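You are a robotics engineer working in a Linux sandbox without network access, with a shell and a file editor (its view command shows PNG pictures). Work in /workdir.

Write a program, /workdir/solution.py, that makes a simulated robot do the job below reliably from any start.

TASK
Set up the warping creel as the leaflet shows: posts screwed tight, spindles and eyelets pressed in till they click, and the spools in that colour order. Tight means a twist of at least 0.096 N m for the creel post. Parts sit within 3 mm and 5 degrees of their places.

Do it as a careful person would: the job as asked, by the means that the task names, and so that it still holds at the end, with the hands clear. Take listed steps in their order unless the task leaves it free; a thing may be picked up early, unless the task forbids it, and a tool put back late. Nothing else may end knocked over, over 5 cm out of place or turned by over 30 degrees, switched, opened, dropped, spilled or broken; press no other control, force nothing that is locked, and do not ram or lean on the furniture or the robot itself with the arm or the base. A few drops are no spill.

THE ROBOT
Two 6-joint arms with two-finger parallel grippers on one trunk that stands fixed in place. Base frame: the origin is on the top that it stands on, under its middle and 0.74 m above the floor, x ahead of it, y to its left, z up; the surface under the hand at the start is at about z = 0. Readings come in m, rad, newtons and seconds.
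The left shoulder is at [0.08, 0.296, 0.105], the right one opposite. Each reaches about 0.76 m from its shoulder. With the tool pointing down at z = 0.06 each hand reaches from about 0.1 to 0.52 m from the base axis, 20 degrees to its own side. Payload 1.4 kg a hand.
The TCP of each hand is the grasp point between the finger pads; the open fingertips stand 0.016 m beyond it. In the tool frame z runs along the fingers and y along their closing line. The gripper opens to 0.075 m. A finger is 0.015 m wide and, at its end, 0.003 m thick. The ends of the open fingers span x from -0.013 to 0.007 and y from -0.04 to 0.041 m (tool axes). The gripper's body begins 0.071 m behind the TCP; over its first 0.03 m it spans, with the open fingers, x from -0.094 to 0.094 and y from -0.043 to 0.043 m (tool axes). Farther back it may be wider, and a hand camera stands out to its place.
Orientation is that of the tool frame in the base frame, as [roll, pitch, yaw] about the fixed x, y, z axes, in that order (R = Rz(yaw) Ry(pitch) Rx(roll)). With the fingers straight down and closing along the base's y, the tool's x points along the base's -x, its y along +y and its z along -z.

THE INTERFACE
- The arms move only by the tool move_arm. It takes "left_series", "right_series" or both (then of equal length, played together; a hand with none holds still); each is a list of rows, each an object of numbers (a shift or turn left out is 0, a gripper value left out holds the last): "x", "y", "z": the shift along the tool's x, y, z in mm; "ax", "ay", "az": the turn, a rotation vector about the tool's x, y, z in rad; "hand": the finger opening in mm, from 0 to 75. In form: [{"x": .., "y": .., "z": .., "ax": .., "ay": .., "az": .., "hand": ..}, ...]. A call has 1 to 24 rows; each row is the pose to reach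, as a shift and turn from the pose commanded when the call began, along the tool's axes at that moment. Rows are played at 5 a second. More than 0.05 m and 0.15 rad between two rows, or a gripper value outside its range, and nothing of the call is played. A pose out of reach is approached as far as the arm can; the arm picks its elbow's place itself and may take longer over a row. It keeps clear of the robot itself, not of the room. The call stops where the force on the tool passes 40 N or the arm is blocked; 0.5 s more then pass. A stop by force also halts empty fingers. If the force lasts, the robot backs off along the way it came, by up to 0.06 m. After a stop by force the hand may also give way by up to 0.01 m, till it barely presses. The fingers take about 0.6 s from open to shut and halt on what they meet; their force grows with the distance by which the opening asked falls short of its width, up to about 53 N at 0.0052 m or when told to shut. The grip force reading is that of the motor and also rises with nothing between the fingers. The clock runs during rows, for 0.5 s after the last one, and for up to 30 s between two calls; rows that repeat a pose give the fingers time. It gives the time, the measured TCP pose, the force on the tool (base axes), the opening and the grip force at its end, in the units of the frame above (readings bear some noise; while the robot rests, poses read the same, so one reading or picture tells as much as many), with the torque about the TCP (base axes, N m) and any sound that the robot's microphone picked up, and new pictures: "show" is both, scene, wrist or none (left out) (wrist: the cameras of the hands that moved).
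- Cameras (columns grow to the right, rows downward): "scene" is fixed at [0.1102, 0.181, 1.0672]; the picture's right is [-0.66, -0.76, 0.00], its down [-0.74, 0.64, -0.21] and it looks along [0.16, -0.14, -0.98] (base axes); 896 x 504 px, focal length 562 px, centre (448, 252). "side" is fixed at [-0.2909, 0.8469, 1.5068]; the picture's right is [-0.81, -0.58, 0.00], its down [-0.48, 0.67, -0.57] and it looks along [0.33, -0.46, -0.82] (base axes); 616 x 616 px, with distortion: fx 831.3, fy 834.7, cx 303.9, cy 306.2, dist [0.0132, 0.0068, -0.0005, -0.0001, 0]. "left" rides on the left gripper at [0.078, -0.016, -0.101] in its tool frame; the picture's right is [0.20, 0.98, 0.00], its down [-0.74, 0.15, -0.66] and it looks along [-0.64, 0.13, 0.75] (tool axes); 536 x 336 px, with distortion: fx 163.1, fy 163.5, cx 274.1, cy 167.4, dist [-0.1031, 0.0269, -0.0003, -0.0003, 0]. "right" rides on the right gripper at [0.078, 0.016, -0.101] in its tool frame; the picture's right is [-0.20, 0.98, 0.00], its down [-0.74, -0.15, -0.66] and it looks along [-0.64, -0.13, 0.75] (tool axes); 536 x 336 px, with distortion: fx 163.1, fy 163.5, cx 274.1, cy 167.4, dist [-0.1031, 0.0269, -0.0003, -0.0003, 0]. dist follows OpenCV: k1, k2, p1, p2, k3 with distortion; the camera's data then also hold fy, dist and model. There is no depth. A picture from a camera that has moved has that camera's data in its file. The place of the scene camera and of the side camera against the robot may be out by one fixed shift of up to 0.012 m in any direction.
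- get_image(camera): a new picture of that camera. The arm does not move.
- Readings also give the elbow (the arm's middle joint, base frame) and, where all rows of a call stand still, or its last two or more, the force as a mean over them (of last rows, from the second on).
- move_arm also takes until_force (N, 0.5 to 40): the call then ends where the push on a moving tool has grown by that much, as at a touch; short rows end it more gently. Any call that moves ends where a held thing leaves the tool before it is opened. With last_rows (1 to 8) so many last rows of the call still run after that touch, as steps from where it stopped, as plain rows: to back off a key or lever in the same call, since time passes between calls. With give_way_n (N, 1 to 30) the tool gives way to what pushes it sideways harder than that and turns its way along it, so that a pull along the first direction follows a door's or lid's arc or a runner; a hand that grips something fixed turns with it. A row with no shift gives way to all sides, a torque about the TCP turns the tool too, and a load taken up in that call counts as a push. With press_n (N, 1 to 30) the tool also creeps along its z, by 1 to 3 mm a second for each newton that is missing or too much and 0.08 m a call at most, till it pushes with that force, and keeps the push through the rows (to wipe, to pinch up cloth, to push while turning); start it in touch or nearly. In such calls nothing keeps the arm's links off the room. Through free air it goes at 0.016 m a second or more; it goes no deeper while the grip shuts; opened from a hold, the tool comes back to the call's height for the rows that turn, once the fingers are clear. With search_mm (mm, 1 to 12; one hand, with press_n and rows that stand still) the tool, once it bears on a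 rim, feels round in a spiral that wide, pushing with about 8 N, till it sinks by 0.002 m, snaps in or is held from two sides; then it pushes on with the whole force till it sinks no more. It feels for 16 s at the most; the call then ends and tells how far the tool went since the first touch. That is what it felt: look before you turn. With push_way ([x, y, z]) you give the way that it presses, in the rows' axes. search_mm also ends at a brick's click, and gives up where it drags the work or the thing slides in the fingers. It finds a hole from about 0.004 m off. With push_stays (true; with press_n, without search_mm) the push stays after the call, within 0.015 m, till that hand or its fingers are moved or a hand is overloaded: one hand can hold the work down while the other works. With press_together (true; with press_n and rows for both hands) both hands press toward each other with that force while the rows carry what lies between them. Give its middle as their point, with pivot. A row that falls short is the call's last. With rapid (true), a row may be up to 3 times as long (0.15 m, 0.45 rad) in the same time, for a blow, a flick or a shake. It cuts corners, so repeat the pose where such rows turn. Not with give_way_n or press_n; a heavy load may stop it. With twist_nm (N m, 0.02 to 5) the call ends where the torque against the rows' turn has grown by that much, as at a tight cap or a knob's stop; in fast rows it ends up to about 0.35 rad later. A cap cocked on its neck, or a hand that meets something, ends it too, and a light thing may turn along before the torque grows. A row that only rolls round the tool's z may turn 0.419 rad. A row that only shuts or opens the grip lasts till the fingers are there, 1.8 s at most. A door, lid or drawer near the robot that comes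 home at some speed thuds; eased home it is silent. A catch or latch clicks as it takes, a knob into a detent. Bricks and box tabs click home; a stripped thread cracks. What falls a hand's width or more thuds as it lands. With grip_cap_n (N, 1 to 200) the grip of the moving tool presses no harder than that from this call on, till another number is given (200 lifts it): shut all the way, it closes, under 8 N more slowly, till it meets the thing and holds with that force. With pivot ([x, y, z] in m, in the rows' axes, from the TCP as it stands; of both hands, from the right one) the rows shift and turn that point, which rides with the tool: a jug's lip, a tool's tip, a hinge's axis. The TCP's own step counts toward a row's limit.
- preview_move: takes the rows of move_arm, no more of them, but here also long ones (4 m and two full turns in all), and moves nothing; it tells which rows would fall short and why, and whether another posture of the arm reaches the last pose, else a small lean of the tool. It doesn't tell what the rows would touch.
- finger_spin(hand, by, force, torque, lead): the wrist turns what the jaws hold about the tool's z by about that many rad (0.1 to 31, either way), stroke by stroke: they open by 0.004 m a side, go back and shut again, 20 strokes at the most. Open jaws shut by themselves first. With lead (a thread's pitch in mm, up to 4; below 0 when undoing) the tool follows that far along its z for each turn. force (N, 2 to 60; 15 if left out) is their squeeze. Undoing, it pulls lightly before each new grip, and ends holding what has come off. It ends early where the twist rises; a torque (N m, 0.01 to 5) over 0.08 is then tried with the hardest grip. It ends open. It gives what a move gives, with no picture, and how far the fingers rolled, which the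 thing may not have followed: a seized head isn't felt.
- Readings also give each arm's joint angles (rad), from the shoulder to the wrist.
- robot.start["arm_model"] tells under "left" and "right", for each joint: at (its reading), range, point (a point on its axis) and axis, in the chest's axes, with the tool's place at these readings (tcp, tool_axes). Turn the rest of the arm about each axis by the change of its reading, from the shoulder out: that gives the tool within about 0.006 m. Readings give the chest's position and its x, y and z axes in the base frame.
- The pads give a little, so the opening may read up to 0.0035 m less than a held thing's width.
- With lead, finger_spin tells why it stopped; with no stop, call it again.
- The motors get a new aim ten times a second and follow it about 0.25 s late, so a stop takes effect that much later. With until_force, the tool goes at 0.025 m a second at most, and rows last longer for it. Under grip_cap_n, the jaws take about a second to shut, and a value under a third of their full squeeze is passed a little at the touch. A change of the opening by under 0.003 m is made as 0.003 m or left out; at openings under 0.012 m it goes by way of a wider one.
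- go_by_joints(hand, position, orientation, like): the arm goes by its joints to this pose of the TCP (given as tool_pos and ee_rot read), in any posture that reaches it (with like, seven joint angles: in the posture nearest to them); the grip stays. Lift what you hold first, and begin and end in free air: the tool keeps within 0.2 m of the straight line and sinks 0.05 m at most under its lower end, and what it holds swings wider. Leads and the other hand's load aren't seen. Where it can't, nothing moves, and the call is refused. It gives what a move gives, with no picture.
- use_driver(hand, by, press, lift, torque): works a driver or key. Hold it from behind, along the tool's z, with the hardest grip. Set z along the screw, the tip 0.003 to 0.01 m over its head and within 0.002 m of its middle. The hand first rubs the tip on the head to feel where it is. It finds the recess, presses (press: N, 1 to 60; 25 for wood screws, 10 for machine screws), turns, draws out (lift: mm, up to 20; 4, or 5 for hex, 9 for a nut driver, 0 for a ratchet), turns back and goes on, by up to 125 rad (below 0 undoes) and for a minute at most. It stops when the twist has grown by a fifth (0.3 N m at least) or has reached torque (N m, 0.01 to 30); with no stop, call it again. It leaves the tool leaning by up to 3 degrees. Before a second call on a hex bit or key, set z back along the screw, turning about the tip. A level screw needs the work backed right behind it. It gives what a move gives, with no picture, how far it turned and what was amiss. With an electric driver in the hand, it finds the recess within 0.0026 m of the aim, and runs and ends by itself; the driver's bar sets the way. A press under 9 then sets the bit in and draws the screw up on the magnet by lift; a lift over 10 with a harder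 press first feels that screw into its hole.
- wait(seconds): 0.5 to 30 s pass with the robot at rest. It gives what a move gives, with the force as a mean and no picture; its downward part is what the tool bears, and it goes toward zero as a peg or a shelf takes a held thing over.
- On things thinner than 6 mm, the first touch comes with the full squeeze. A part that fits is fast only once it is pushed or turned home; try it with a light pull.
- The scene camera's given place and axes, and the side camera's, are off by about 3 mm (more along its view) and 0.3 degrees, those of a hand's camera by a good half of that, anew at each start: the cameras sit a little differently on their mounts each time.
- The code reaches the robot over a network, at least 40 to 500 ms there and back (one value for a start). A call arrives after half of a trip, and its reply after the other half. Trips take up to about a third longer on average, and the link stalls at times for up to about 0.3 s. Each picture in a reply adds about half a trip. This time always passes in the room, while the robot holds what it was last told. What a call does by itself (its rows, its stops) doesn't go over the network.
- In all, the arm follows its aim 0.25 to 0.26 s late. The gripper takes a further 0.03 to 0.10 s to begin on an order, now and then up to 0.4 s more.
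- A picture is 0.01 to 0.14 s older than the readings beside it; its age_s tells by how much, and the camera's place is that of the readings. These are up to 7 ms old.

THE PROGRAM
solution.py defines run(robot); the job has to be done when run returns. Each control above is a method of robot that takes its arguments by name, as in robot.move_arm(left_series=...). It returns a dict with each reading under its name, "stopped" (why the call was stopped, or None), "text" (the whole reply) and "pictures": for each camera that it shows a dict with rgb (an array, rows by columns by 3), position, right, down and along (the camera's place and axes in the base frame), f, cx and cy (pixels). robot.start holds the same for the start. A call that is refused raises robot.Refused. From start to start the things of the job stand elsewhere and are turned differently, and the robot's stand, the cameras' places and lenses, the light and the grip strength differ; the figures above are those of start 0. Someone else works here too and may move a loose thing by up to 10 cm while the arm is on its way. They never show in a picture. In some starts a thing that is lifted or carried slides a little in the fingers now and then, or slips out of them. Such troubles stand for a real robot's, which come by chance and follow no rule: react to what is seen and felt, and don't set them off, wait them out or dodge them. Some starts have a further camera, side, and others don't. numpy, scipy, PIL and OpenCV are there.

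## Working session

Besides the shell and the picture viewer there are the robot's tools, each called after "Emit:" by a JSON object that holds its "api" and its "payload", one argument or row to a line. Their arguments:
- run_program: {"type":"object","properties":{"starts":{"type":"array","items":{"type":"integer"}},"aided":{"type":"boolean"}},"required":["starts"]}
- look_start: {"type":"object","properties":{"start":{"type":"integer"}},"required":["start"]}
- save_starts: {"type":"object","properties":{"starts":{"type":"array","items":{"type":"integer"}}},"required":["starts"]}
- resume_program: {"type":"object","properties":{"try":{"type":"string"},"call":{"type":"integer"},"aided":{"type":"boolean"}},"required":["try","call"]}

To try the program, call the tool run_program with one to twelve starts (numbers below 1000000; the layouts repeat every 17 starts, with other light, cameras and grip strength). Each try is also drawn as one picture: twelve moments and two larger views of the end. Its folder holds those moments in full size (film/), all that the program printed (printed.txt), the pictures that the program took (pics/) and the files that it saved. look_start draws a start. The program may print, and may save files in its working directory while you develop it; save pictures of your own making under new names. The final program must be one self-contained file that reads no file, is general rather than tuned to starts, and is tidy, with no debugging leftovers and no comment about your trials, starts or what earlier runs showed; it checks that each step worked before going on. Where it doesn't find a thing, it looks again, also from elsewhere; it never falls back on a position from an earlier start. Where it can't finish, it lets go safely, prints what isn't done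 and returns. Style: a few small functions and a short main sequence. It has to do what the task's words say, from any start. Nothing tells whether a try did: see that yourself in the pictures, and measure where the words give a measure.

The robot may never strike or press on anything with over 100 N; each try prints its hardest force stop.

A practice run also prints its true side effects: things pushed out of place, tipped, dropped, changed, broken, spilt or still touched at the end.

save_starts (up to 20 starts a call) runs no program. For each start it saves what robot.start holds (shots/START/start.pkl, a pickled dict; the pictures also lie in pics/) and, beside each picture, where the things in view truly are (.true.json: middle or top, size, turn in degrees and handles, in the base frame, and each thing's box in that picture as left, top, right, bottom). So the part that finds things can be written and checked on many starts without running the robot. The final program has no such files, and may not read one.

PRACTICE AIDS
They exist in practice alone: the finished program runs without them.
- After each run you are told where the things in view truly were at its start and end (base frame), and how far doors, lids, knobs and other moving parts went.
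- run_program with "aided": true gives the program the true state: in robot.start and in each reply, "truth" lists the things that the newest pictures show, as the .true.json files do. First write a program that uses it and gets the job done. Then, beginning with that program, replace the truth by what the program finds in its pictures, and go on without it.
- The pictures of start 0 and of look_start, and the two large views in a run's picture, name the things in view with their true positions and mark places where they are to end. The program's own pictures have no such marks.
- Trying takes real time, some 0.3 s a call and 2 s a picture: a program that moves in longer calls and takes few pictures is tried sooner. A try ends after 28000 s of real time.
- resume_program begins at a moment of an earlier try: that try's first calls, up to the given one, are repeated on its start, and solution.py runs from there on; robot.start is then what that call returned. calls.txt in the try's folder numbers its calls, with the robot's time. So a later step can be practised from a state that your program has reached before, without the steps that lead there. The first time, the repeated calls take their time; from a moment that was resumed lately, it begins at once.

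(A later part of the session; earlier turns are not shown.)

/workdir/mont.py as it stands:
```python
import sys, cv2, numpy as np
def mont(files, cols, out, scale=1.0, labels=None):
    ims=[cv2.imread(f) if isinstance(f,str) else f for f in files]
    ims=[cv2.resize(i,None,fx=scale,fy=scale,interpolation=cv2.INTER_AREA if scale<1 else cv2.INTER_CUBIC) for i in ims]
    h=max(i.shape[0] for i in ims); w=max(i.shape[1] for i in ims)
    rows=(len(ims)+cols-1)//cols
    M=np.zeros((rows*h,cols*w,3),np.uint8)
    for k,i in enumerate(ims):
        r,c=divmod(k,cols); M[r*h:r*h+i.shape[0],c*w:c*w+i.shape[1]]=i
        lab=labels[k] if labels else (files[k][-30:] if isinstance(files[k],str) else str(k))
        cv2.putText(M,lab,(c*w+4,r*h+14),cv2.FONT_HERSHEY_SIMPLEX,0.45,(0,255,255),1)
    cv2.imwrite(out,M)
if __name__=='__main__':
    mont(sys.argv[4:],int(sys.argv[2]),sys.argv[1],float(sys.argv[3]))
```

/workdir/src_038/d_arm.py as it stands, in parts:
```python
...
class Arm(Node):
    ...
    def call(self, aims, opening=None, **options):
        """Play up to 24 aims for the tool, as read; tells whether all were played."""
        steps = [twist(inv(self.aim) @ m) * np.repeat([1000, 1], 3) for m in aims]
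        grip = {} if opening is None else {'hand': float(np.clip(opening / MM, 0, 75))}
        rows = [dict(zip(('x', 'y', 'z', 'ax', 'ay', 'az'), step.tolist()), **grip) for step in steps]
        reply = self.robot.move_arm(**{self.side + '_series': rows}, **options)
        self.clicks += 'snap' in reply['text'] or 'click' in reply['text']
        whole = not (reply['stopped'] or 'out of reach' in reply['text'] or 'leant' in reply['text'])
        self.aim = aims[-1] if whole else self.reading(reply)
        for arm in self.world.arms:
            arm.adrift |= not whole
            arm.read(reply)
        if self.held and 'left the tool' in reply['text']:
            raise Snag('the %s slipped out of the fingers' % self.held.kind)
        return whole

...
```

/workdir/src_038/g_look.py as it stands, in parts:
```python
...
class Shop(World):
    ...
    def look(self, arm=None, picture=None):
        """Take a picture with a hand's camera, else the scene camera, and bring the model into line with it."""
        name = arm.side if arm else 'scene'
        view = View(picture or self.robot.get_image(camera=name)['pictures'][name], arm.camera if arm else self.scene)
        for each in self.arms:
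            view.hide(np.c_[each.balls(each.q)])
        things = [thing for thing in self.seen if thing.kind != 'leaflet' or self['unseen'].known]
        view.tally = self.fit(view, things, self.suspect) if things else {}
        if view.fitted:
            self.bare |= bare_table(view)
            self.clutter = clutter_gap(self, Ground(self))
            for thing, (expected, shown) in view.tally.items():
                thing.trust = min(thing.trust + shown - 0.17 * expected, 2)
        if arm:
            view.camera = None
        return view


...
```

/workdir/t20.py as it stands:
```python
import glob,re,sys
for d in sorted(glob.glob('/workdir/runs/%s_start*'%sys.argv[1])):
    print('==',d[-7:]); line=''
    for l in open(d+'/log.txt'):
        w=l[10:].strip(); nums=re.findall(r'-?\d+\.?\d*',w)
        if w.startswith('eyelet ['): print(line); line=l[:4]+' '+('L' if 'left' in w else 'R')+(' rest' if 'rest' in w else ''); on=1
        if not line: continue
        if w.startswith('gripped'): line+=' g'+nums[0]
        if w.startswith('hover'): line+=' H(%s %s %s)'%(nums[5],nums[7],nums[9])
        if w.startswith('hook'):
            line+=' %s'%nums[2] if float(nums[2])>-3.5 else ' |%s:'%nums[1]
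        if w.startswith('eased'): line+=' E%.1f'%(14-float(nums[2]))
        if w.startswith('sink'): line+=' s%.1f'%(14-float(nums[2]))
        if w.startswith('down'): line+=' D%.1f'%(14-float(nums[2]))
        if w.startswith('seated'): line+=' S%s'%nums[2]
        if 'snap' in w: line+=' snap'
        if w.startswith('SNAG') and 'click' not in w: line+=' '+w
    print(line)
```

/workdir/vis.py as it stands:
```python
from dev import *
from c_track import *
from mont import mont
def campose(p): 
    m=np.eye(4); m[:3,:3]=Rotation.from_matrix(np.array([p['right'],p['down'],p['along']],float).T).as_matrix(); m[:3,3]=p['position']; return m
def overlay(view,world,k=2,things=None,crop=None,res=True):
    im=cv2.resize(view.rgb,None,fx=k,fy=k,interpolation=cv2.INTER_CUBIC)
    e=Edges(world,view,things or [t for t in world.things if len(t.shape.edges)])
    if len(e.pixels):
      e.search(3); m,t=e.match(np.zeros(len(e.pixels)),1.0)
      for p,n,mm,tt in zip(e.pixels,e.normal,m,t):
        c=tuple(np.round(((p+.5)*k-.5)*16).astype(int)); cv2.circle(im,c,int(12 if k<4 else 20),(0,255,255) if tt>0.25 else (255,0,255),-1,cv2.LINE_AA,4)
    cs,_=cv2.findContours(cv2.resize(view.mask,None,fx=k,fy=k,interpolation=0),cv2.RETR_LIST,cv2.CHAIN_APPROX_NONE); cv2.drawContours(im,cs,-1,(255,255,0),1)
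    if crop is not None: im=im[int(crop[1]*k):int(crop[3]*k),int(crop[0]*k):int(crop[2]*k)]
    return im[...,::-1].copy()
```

View /workdir/runs/038_start97/film.png

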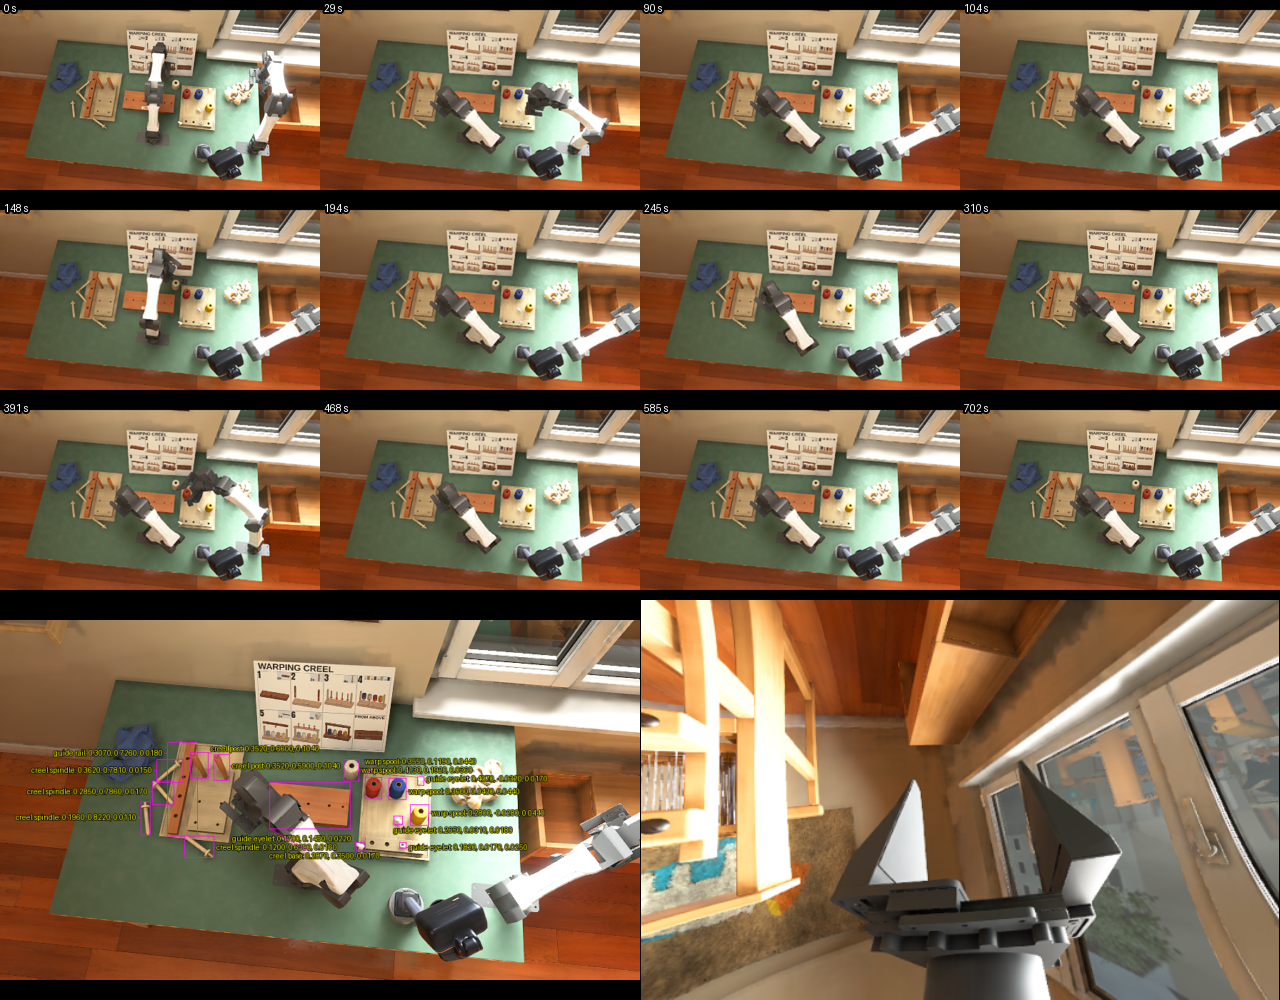

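```bash
cd /workdir; ls runs/038_start97/pics | head -40; ls runs/038_start104/pics | head -30; cat stub.py; cat show.py | head -60
```

```text
000_left.json
000_left.png
000_right.json
000_right.png
000_scene.json
000_scene.png
000_side.json
000_side.png
006_scene.json
006_scene.png
009_right.json
009_right.png
011_right.json
011_right.png
015_right.json
015_right.png
021_left.json
021_left.png
023_left.json
023_left.png
026_left.json
026_left.png
029_scene.json
029_scene.png
032_left.json
032_left.png
038_left.json
038_left.png
044_right.json
044_right.png
048_left.json
048_left.png
052_left.json
052_left.png
057_right.json
057_right.png
061_right.json
061_right.png
067_right.json
067_right.png
000_left.json
000_left.png
000_right.json
000_right.png
000_scene.json
000_scene.png
000_side.json
000_side.png
006_scene.json
006_scene.png
010_right.json
010_right.png
014_right.json
014_right.png
018_right.json
018_right.png
024_left.json
024_left.png
026_left.json
026_left.png
029_left.json
029_left.png
032_scene.json
032_scene.png
035_left.json
035_left.png
040_right.json
040_right.png
047_left.json
047_left.png
import sys; sys.path[:0]=['/workdir']
import devrun
def run(robot): devrun.job(robot)
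"""show.py RUN call... [-z kind] : overlays of recorded looks"""
import sys,glob,pickle; sys.path[:0]=['/workdir','/workdir/src']
from c_track import *
from vis import overlay
from mont import mont
def looks(d):
    out=[]
    with open(d+'/looks.pkl','rb') as f:
        while True:
            try: out.append(pickle.load(f))
            except EOFError: break
    fs=sorted((f for f in glob.glob(d+'/pics/*.png') if not f.split('/')[-1].startswith('000')),key=lambda f:int(f.split('/')[-1].split('_')[0]))
    real=[r for r in out if r['n']>0]
    for r,f in zip(real[::-1],fs[::-1]): r['file']=f
    for r in out: r.setdefault('file',d+'/pics/000_scene.png')
    return out
def rundir(r): return glob.glob('/workdir/runs/%s*'%r)[0] if '_' not in r else glob.glob('/workdir/runs/%s_start%s'%tuple(r.split('_')))[0]
def rebuild(d,rec):
    w=World(); f=rec['file']
    v=View(dict(rgb=cv2.imread(f)[...,::-1].copy(),f=rec['focal'][0],fy=rec['focal'][1],cx=rec['centre'][0]+.5,cy=rec['centre'][1]+.5,dist=rec['dist']),Node(w,rec['pose']),np.unpackbits(rec['mask'])[:np.prod(rec['size'])].reshape(rec['size']))
    for t in rec['things']: Node(w,t[1],kind=t[0])
    return w,v
if __name__=='__main__':
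    a=sys.argv[1:]; opt={}
    for k in('-z','-k','-c','-r','-w'):
        if k in a: i=a.index(k); opt[k]=a[i+1]; del a[i:i+2]
    d=rundir(a[0]); L=looks(d); want=[]
    for x in a[1:]:
        lo,hi=(x.split('-')*2)[:2] if '-' in x else (x,x); want+=[r for r in L if int(lo)<=r['n']<=int(hi)]
    ims=[]
    for r in want:
        w,v=rebuild(d,r); k=float(opt.get('-k',1.5 if r['name']!='scene' else .9)); crop=None
        if '-z' in opt:
            z=opt['-z']
            if ',' in z: p=np.array(list(map(float,z.split(','))))/1000
            else: p=[apply(t[1],Z*SHAPES[t[0]].bounds[0,2]) for t in r['things'] if t[4]=='hand'][0]
            c=v.project(p); h=int(opt.get('-w',45)); c=np.clip(c,h,np.array(r['size'][::-1])-h); crop=[*(c-h),*(c+h)]; k=float(opt.get('-k',4))
        ims.append(overlay(v,w,k,crop=crop))
        if '-r' in opt: im=cv2.resize(v.rgb,None,fx=k,fy=k,interpolation=cv2.INTER_CUBIC)[...,::-1]; ims[-1]=im if crop is None else im[int(crop[1]*k):int(crop[3]*k),int(crop[0]*k):int(crop[2]*k)]
        print(r['n'],r['name'],r['fitted'],' '.join('%s:%.0f/%.0f'%(t[0][:3],t[3][1],t[3][0]) for t in r['things'] if t[3] is not None and t[3][0]>3))
    mont(ims,int(opt.get('-c',4 if '-z' in opt else 2)),'/workdir/v/m.png',labels=['%d %s'%(r['n'],r['name']) for r in want])
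```

```bash
cd /workdir; python - <<'E'
import cv2,glob
from mont import mont
fs=['runs/038_start97/pics/%s.png'%n for n in ('006_scene','009_right','011_right','015_right')]+['runs/038_start104/pics/%s.png'%n for n in ('006_scene','010_right','014_right','018_right')]
ims=[cv2.resize(cv2.imread(f),(750,450)) for f in fs]
mont(ims,2,'v/m.png',labels=[f[9:] for f in fs])
E
```

```text
(no output)
```

View /workdir/v/m.png

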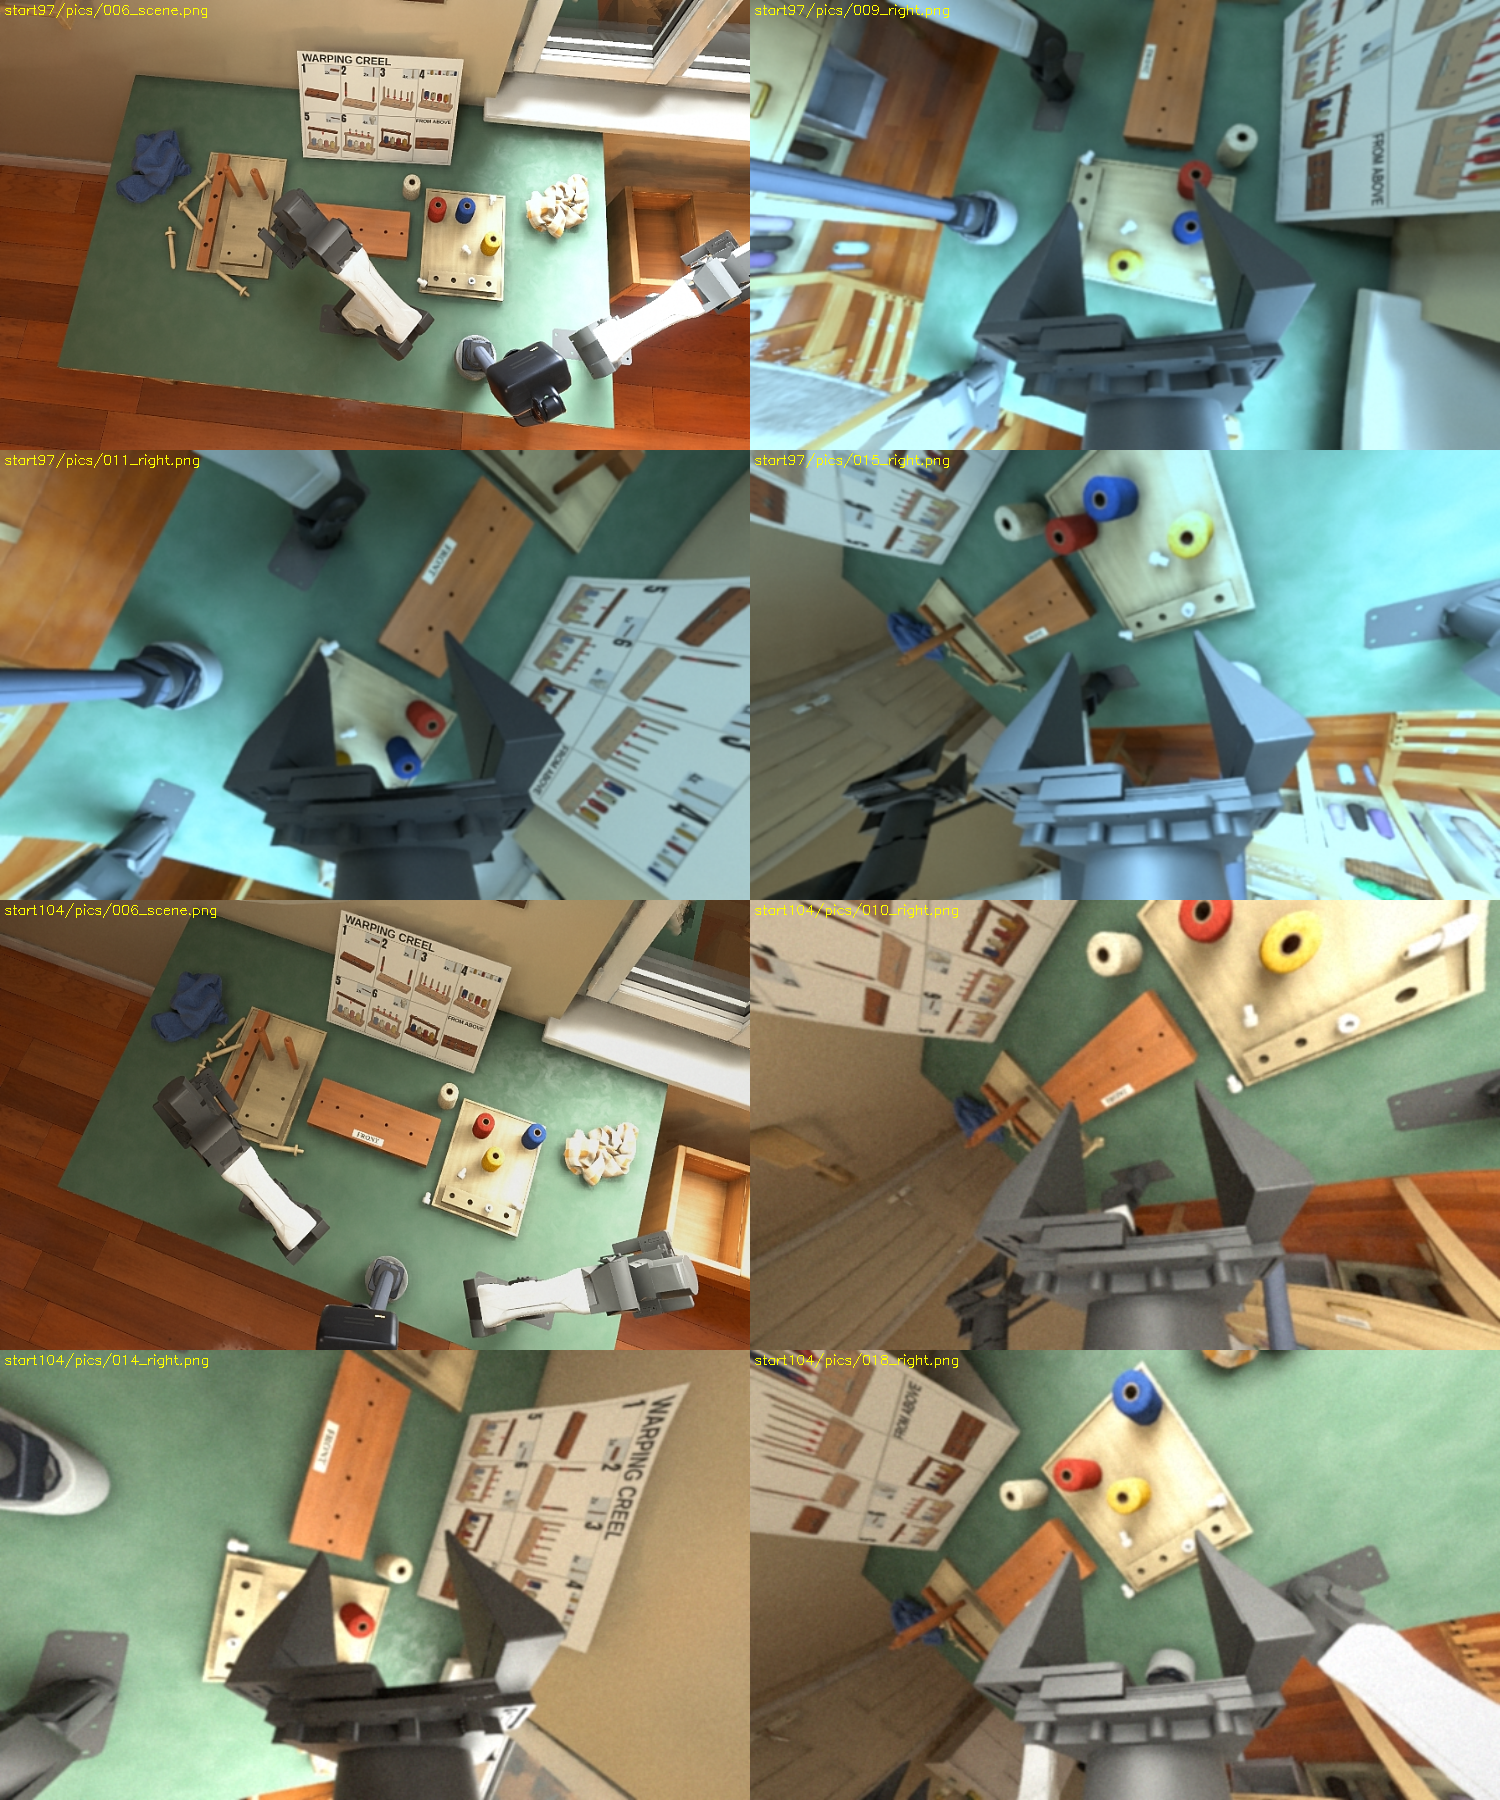

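View /workdir/runs/038_start108/film.png

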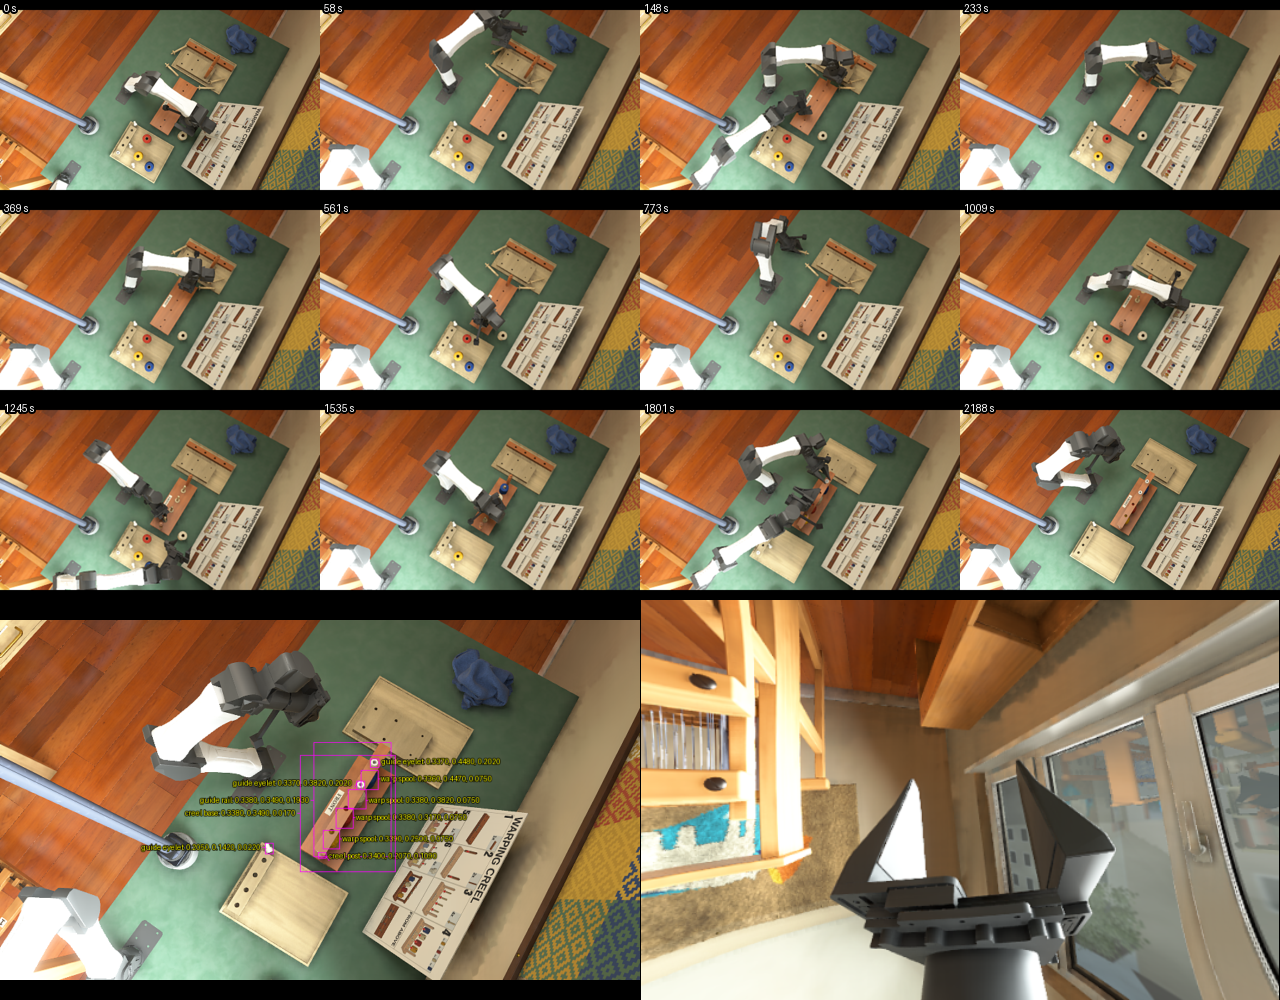

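```bash
cd /workdir; tail -75 runs/038_start108/calls.txt | tr '\n' ';' | sed 's/ s / /g; s/move_arm/m/g; s/get_image/IMG/g'; echo; ls runs/038_start108/pics/*.png | tail -14 | xargs -n1 basename | tr '\n' ' '
```

```text
832 2039.3 m;833 2040.7 m;834 2042.7 m;835 2044.3 m;836 2046.1 m;837 2048.0 m;838 2049.8 m;839 2051.7 m;840 2053.7 m;841 2055.7 m;842 2057.1 m;843 2059.2 m;844 2061.0 m;845 2062.8 m;846 2064.5 m;847 2066.3 m;848 2068.1 m;849 2070.2 m;850 2072.4 m;851 2073.8 m;852 2075.8 m;853 2079.3 m;854 2079.6 IMG;855 2080.5 IMG;856 2082.7 m;857 2084.6 m;858 2086.4 m;859 2088.2 m;860 2090.2 m;861 2092.5 m;862 2094.7 m;863 2096.2 m;864 2098.2 m;865 2099.6 m;866 2101.6 m;867 2103.5 m;868 2105.3 m;869 2107.3 m;870 2109.6 m;871 2111.8 m;872 2113.2 m;873 2115.2 m;874 2116.8 m;875 2118.9 m;876 2120.7 m;877 2122.5 m;878 2124.5 m;879 2126.6 m;880 2128.8 m;881 2130.2 m;882 2132.2 m;883 2133.7 m;884 2135.7 m;885 2137.6 m;886 2139.4 m;887 2141.4 m;888 2143.7 m;889 2146.1 m;890 2147.6 m;891 2149.6 m;892 2151.4 m;893 2153.5 m;894 2155.3 m;895 2157.1 m;896 2159.3 m;897 2161.3 m;898 2163.6 m;899 2165.0 m;900 2167.1 m;901 2172.8 m;902 2175.5 m;903 2177.5 m;904 2179.5 m;905 2181.6 m;906 2187.7 m;
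820_right.png 832_left.png 834_right.png 839_left.png 841_left.png 848_left.png 851_right.png 853_right.png 858_left.png 862_left.png 867_left.png 868_right.png 916_left.png 917_right.png 
```

```bash
cd /workdir; python - <<'E'
import cv2,glob
from mont import mont
fs=['runs/038_start108/pics/%s.png'%n for n in ('851_right','853_right','858_left','862_left','867_left','868_right','916_left','917_right')]
ims=[cv2.resize(cv2.imread(f),(804,504),interpolation=cv2.INTER_CUBIC) for f in fs]
mont(ims,2,'v/m.png',labels=[f[9:] for f in fs])
E
sed -n 770,832p runs/038_start108/calls.txt | tr '\n' ';' | sed 's/ s / /g; s/move_arm/m/g; s/get_image/IMG/g'
```

```text
770 1902.3 m;771 1902.6 IMG;772 1905.2 m;773 1905.5 IMG;774 1911.9 m;775 1914.7 m;776 1917.9 m;777 1921.4 m;778 1921.7 IMG;779 1923.9 m;780 1924.2 IMG;781 1926.5 m;782 1927.7 m;783 1928.9 m;784 1930.2 m;785 1931.8 m;786 1933.6 m;787 1933.9 IMG;788 1937.2 m;789 1941.9 m;790 1942.2 IMG;791 1946.5 m;792 1946.8 IMG;793 1955.5 m;794 1957.3 m;795 1963.2 m;796 1967.0 m;797 1967.3 IMG;798 1969.8 m;799 1972.2 m;800 1974.2 m;801 1974.5 IMG;802 1980.8 m;803 1982.6 m;804 1988.5 m;805 1990.1 m;806 1990.5 IMG;807 1991.4 IMG;808 1994.3 m;809 1996.3 m;810 1997.9 m;811 1999.7 m;812 2001.6 m;813 2003.8 m;814 2005.7 m;815 2007.3 m;816 2009.3 m;817 2011.0 m;818 2012.8 m;819 2014.4 m;820 2016.2 m;821 2018.1 m;822 2019.9 m;823 2021.9 m;824 2023.6 m;825 2025.6 m;826 2027.5 m;827 2029.3 m;828 2031.2 m;829 2033.0 m;830 2035.0 m;831 2037.0 m;832 2039.3 m;
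```

View /workdir/v/m.png

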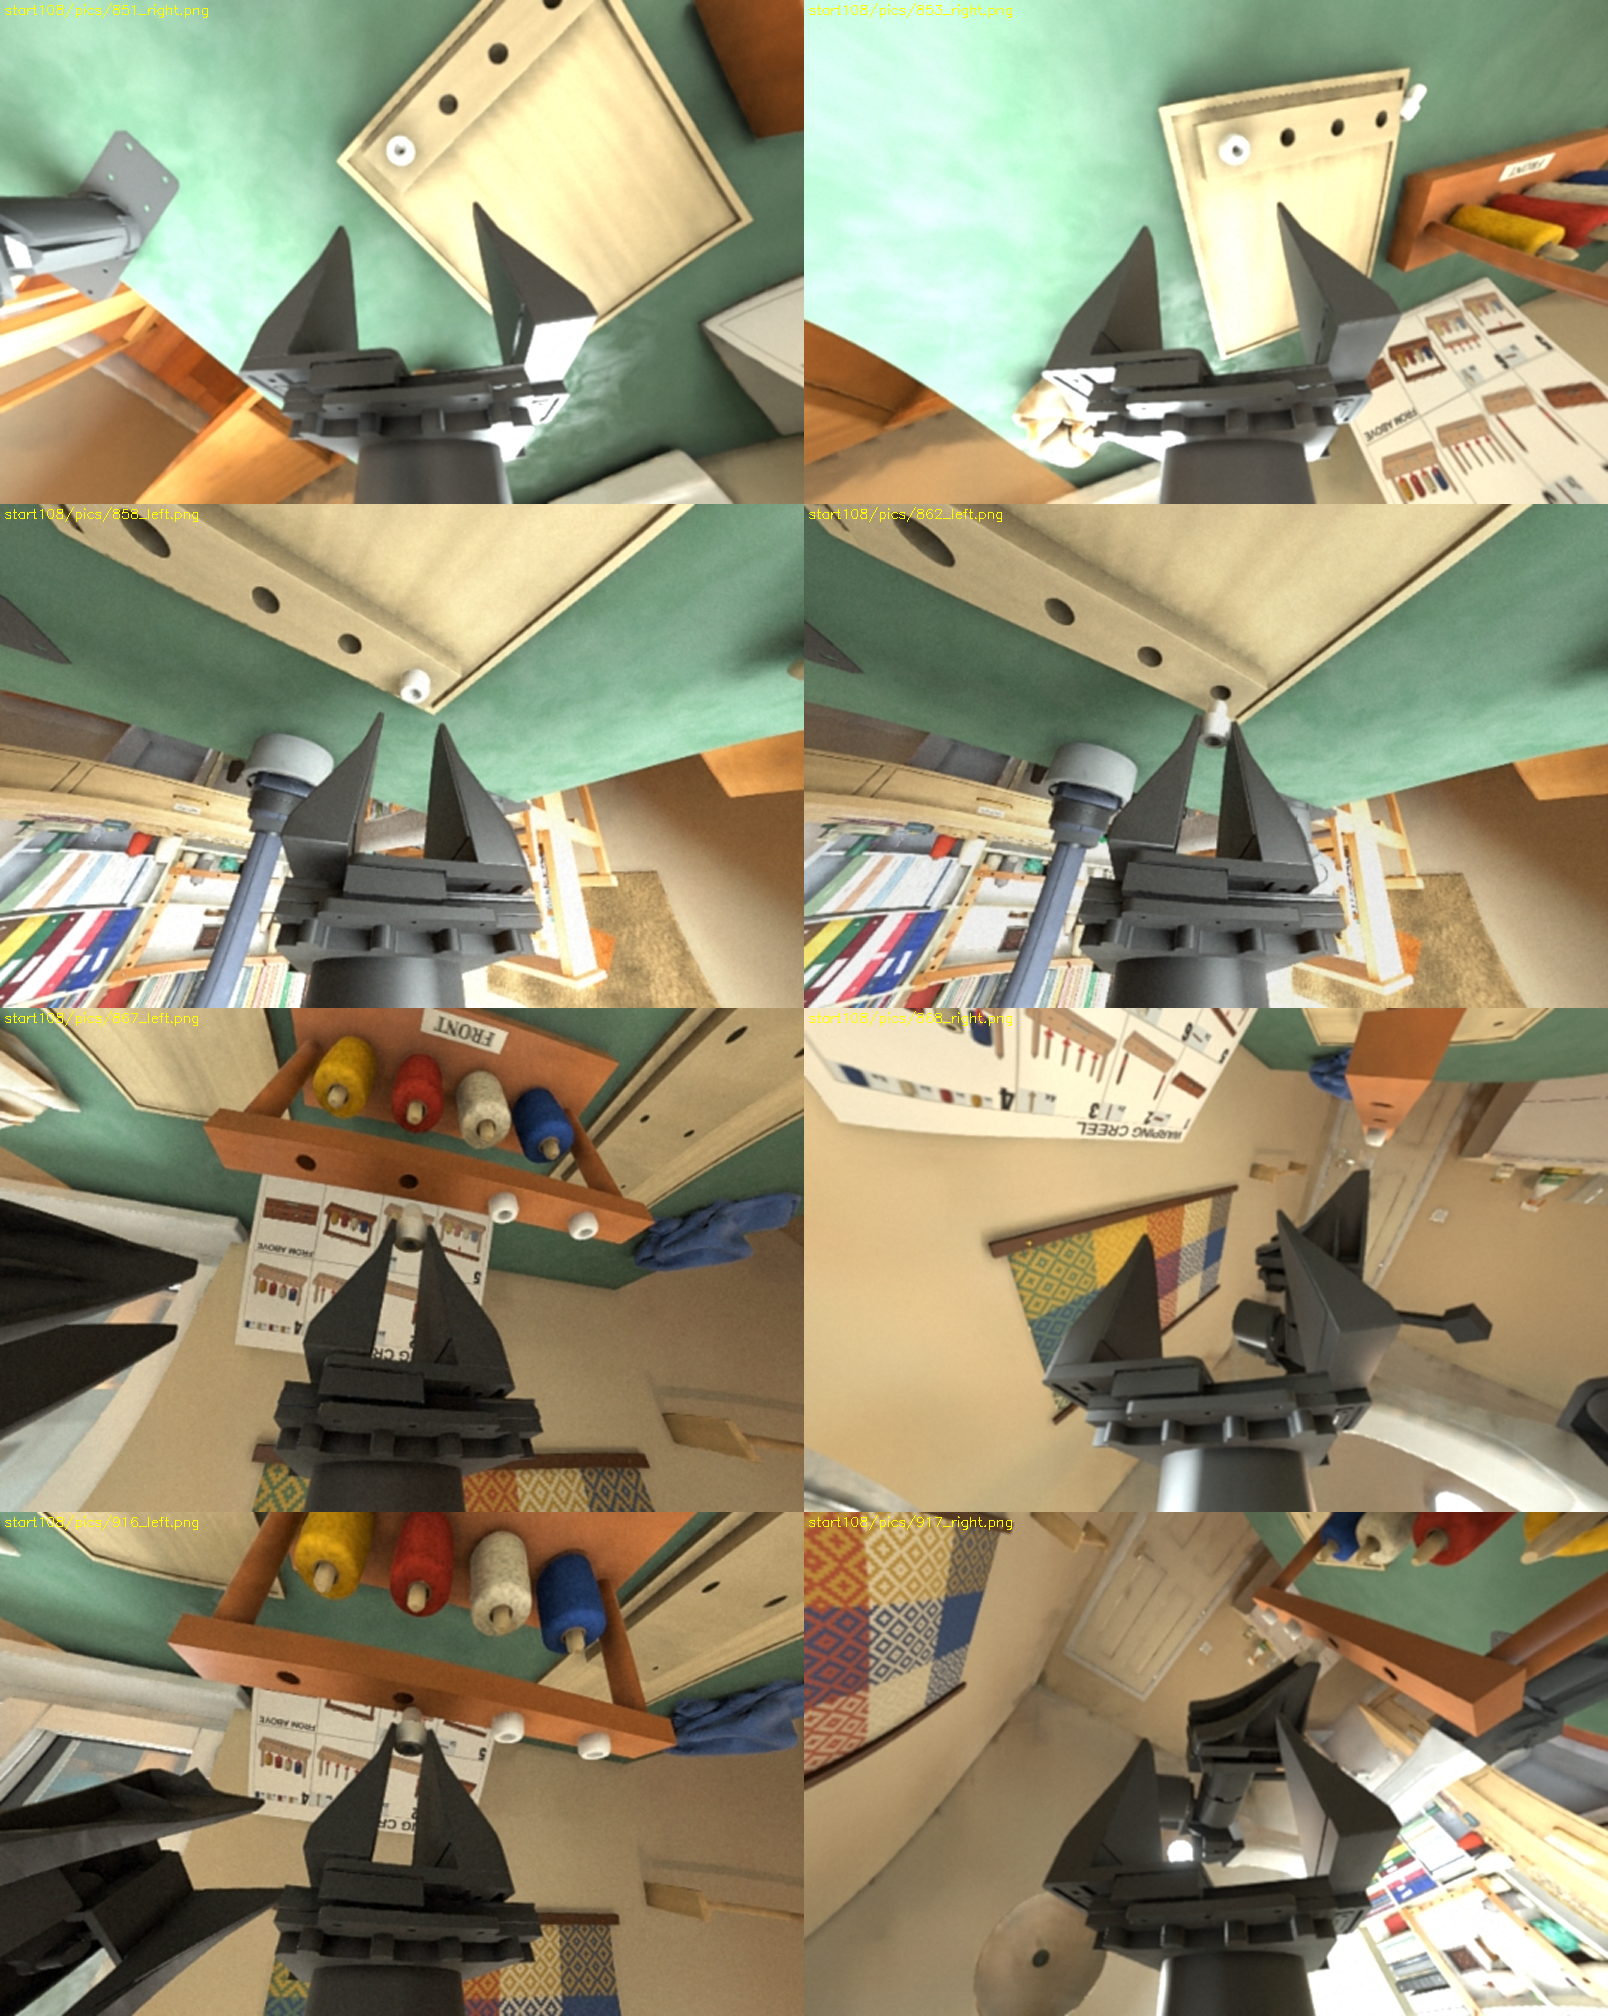

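```bash
cd /workdir; export OMP_NUM_THREADS=1; grep -E "^ *[0-9]+ +[0-9]+ +eyelet" runs/036_start91/log.txt runs/034_start74/log.txt | cut -c1-170; python t20.py 036 2>/dev/null | tail -60 | cut -c1-200; cat runs/038_start108/pics/867_left.json; echo; cat runs/038_start108/pics/916_left.json
```

```text
runs/036_start91/log.txt: 719 1682   eyelet [234.3 -36.5  25. ] left merit 13.8 [ -6.6   0.   17.8   0.  160.    0. ] 
runs/036_start91/log.txt: 766 1791   eyelet [340.4 -46.5  17.3] right merit 13.8 [-9.2  0.   4.3  0.  95.   0. ] 
runs/036_start91/log.txt: 810 1889   eyelet [265.4  26.3  18.3] left merit 13.9 [-7.   0.   5.5  0.  90.   0. ] 
runs/036_start91/log.txt: 863 2017   eyelet [216.6 134.4  23.1] left merit 6.1 [-11.2   0.  -13.    0.   95.    0. ] rest
runs/036_start91/log.txt: 881 2060   eyelet [160.1 167.7   9.3] left merit 14.1 [   5.7    0.    16.4   -0.  -135.    -0. ] 
runs/034_start74/log.txt: 738 1651   eyelet [333.8 -37.7  17.3] left merit 12.8 [   7.3    0.    17.3   -0.  -125.    -0. ] 
runs/034_start74/log.txt: 785 1762   eyelet [261.3  39.5  16.9] left merit 13.7 [-9.2  0.   6.3  0.  95.   0. ] 
runs/034_start74/log.txt: 828 1856   eyelet [227.7 -28.2  25. ] left merit 13.7 [ -6.6   0.   17.8   0.  160.    0. ] 
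runs/034_start74/log.txt: 885 1972   eyelet [211.7 144.6  22.1] left merit 5.9 [ -8.    0.  -19.1   0.   60.    0. ] rest
runs/034_start74/log.txt: 902 2008   eyelet [125.4 164.3   8.8] left merit 13.9 [ -9.4   0.    5.1   0.  100.    0. ] 
 867 R g17.5 H(1.5 9.4 -94.2) |-1.4: -1.8 -1.4 3.5 E3.9 s8.3 D8.4 S3.9 snap
 911 R g17.5 H(2.2 20.6 -134.3) -0.8 -0.4 -0.7 0.0 0.5 3.7 E4.1 s10.8 D10.8 S3.2 snap
== start89

 662 R g17.7 H(5.3 8.3 -110.) |0.4: |-0.1: |-0.6: |-1.: -3.4 -3.1 -0.1 E-0.7 s5.0 D5.8 S5. snap
 708 R g17.7 H(4.1 13.3 -114.5) -0.7 -0.8 -1.0 0.1 -0.4 1.7 5.4 E4.9 s9.8 D9.5 S5.3 snap
 753 L rest g25.3
 776 R g17.7 H(1.7 6.9 -87.7) -1.1 -0.3 -0.3 0.3 4.7 E5.2 s6.8 D6.7 S4.2 snap
 821 R g17.5 H(-5.3 14.9 130.7) -2.2 -1.6 -1.3 -1.3 -0.9 -0.3 0.0 |0.5: -1.6 -1.3 -1.2 -1.4 -1.1 -1.6 |-4.5: -1.7 -1.6 -1.0 3.4 E4.0 s10.2 D10.6 S4.5 snap
== start90

 665 R rest g10.5
 687 L g17.7 H(4.5 8.3 -91.7) -2.2 0.4 0.6 3.7 E5.5 s9.4 D10.6 S3.1 snap
 730 L g17.9 H(6. 8.8 -88.2) -3.4 2.3 4.6 7.2 E9.5 D7.7 S4.2 snap
 774 L rest g25.3
 794 L g17.7 H(2.8 8.9 -101.8) |-0.9: 0.3 1.3 3.0 E3.2 s10.1 D10.2 S4.1 snap
 839 L g17.9 H(5. 8.3 -93.3) -3.0 1.7 3.4 7.3 E7.3 s8.6 D11.9 S3.8 snap
== start91

 719 L g17.7 H(-2.5 19. -162.9) |-0.: -1.1 -1.2 -1.0 -1.0 2.5 E3.4 s10.5 D10.4 S1.4 snap
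 766 R g17.7 H(4.6 8. -95.) -1.2 -1.1 -1.5 -1.6 -0.7 4.0 E5.4 s10.6 D9.7 S2.6 snap
 810 L g17.7 H(5.4 6.3 -90.8) |-0.: 0.4 1.9 5.8 E5.8 s10.0 D9.9 S4.6 snap
 863 L rest g10.9
 881 L g17.4 H(-7.7 15.2 135.9) |0.9: -0.8 -0.5 0.0 2.0 E2.1 s7.0 D6.6 S3.9 snap
== start92

 642 R g17.7 H(3.2 10.6 -94.6) |-0.3: -2.5 -1.4 -0.6 2.9 E1.9 s8.9 D9.1 S3.6 snap
 686 R rest g25.2
 703 L g17.7 H(2.9 16.2 -128.3) |-1.1: -1.5 -2.5 -3.0 -2.2 2.6 E2.4 s10.1 D10.2 S4.6 snap
 751 R g17.7 H(1.9 15.2 -107.) -2.4 -2.2 -2.4 -2.6 -2.5 -2.3 -2.4 |-0.5: -1.9 -2.0 -1.9 -2.4 -2.3 -2.2 -2.3 -1.8 -2.3 -2.6 -2.8 -3.0 -2.5 |3.5: -1.6 -2.0 -2.1 -2.2 -2.3 -2.3 -2.0 -1.7 -2.3 -2.8 -2.5 -
 843 R g17.7 H(3.3 13.9 -120.4) -0.7 -0.7 -0.6 -0.4 1.0 4.2 E5.3 s10.1 D10.0 S4.8 snap
== start93

 688 R g17.5 H(3.2 14.2 -124.3) -2.3 -1.7 -2.2 -2.6 -2.3 -2.3 1.7 E2.2 s4.4 s4.4 s4.7 s4.7 4.2 4.8 5.1 4.9 9.1 E9.2 D9.5 S4.7 snap
 747 R g17.9 H(3.7 13.1 -119.) -0.1 -0.4 -1.0 0.4 0.9 4.2 E4.2 s9.6 D9.8 S4.9 snap
 790 R g17.9 H(3.9 9.1 -101.3) -3.4 -1.0 -1.3 -0.2 3.8 E4.4 s10.1 D9.6 S3.8 snap
 833 R g17.5 H(2.9 14.8 -128.6) |-0.2: -1.1 -1.5 -0.9 -0.5 3.1 E4.8 s10.4 D10.3 S4.9 snap
== start94

 679 L g17.4 H(3.6 19.2 -134.7) |0.4: -0.7 -0.6 -1.3 -1.2 -0.3 1.8 |-0.: -1.2 -1.6 -1.9 -1.6 -1.0 1.6 E2.2 s12.1 D12.0 S3.6 snap
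 738 R g17.7 H(2.5 15.5 -129.4) -0.6 -0.6 -0.2 -0.6 -0.8 -1.0 -0.6 |5.1: -0.7 -0.7 -1.0 0.2 3.8 E4.0 s10.1 D10.0 S4.7 snap
 796 R g17.7 H(4.3 12.3 -106.9) |-2.9: -0.7 -0.3 0.5 4.3 E4.2 s10.6 D10.7 S3.4 snap
 852 R g17.4 H(-4.3 16.8 133.5) |-0.5: 0.1 -0.1 4.3 E4.5 s7.9 D9.8 S3.3 snap
== start95

 799 L rest g10.5
 819 R g17.8 H(2.9 7.2 -93.8) 0.2 1.1 0.7 0.9 1.2 2.1 2.1 1.3 1.5 0.4 0.8 0.7 1.5 0.7 |-0.1: -0.5 -0.5 -0.0 0.9 0.9 0.5 5.5 5.4 5.0 4.3 4.4 4.6 4.5 |-1.8: -0.5 -1.2 -1.2 -1.2 -0.4 -0.5 H(2.4 8.1 -93.6
 916 R rest g17.5
 939 R g17.5 H(1.9 14.5 -114.2) -1.2 -1.9 -2.2 -1.7 -0.4 3.8 E3.5 s8.6 D8.4 S3.2 snap
 983 R rest g25.2
1000 R g17.8 H(4.1 8.4 -86.8) |0.6: -1.7 -1.8 -2.3 -1.6 -2.2 -2.3 |3.: -1.5 -1.9 -2.3 -2.1 -1.0 -0.6 |-0.3: -2.5 -2.6 -2.6 -2.5 -2.7 -2.4 -2.5 -2.1 -2.6 -2.4 -2.4 -1.1 3.5 E3.7 s6.3 D7.0 S1.7 snap
1073 L g17.5 H(2.5 16.2 -125.4) |-0.3: -0.8 0.7 0.4 4.8 E4.3 s9.4 D10.5 S5. snap
== start96

 670 L rest g25.2
 690 L g17.8 H(2.8 10.2 -89.) |-0.8: -1.3 1.0 3.1 E2.6 s9.2 D9.9 S4.6 snap
 735 L rest g25.2
 757 R g17.8 H(4. 8.4 -94.8) |-0.1: -0.4 -0.7 -0.5 0.2 1.1 4.1 E3.6 s10.3 D10.0 S2.1 snap
 807 R g17.8 H(3.7 7.8 -89.9) |-0.4: -1.2 -1.1 0.9 3.4 E3.3 s4.0 s3.9 s4.0 s4.0 |1.2: -1.7 -1.7 -1.7 -1.4 -1.5 -1.5 -2.0 -1.4 -1.5 -1.2 1.7 E1.6 s2.5 s1.4 s1.4 s1.5 |3.8: -1.2 -1.3 -1.2 -1.2 -1.2 -0.9
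 911 R g17.8 H(2.8 10.6 -94.7) |1.8: -0.3 -0.8 -0.0 4.3 E4.2 s8.8 D9.6 S4.4 snap
{"position": [0.2278, 0.3042, 0.3272], "right": [-0.1869, 0.9817, -0.0362], "down": [0.4584, 0.1198, 0.8806], "along": [0.8688, 0.148, -0.4724], "f": 163.1, "cx": 274.1, "cy": 167.4, "fy": 163.5, "dist": [-0.1031, 0.0269, -0.0003, -0.0003, 0], "model": "radial", "age_s": 0.043}
{"position": [0.2127, 0.3074, 0.2841], "right": [-0.1644, 0.9836, -0.0753], "down": [0.2451, 0.1146, 0.9627], "along": [0.9555, 0.1398, -0.2599], "f": 163.1, "cx": 274.1, "cy": 167.4, "fy": 163.5, "dist": [-0.1031, 0.0269, -0.0003, -0.0003, 0], "model": "radial", "age_s": 0.02}
```

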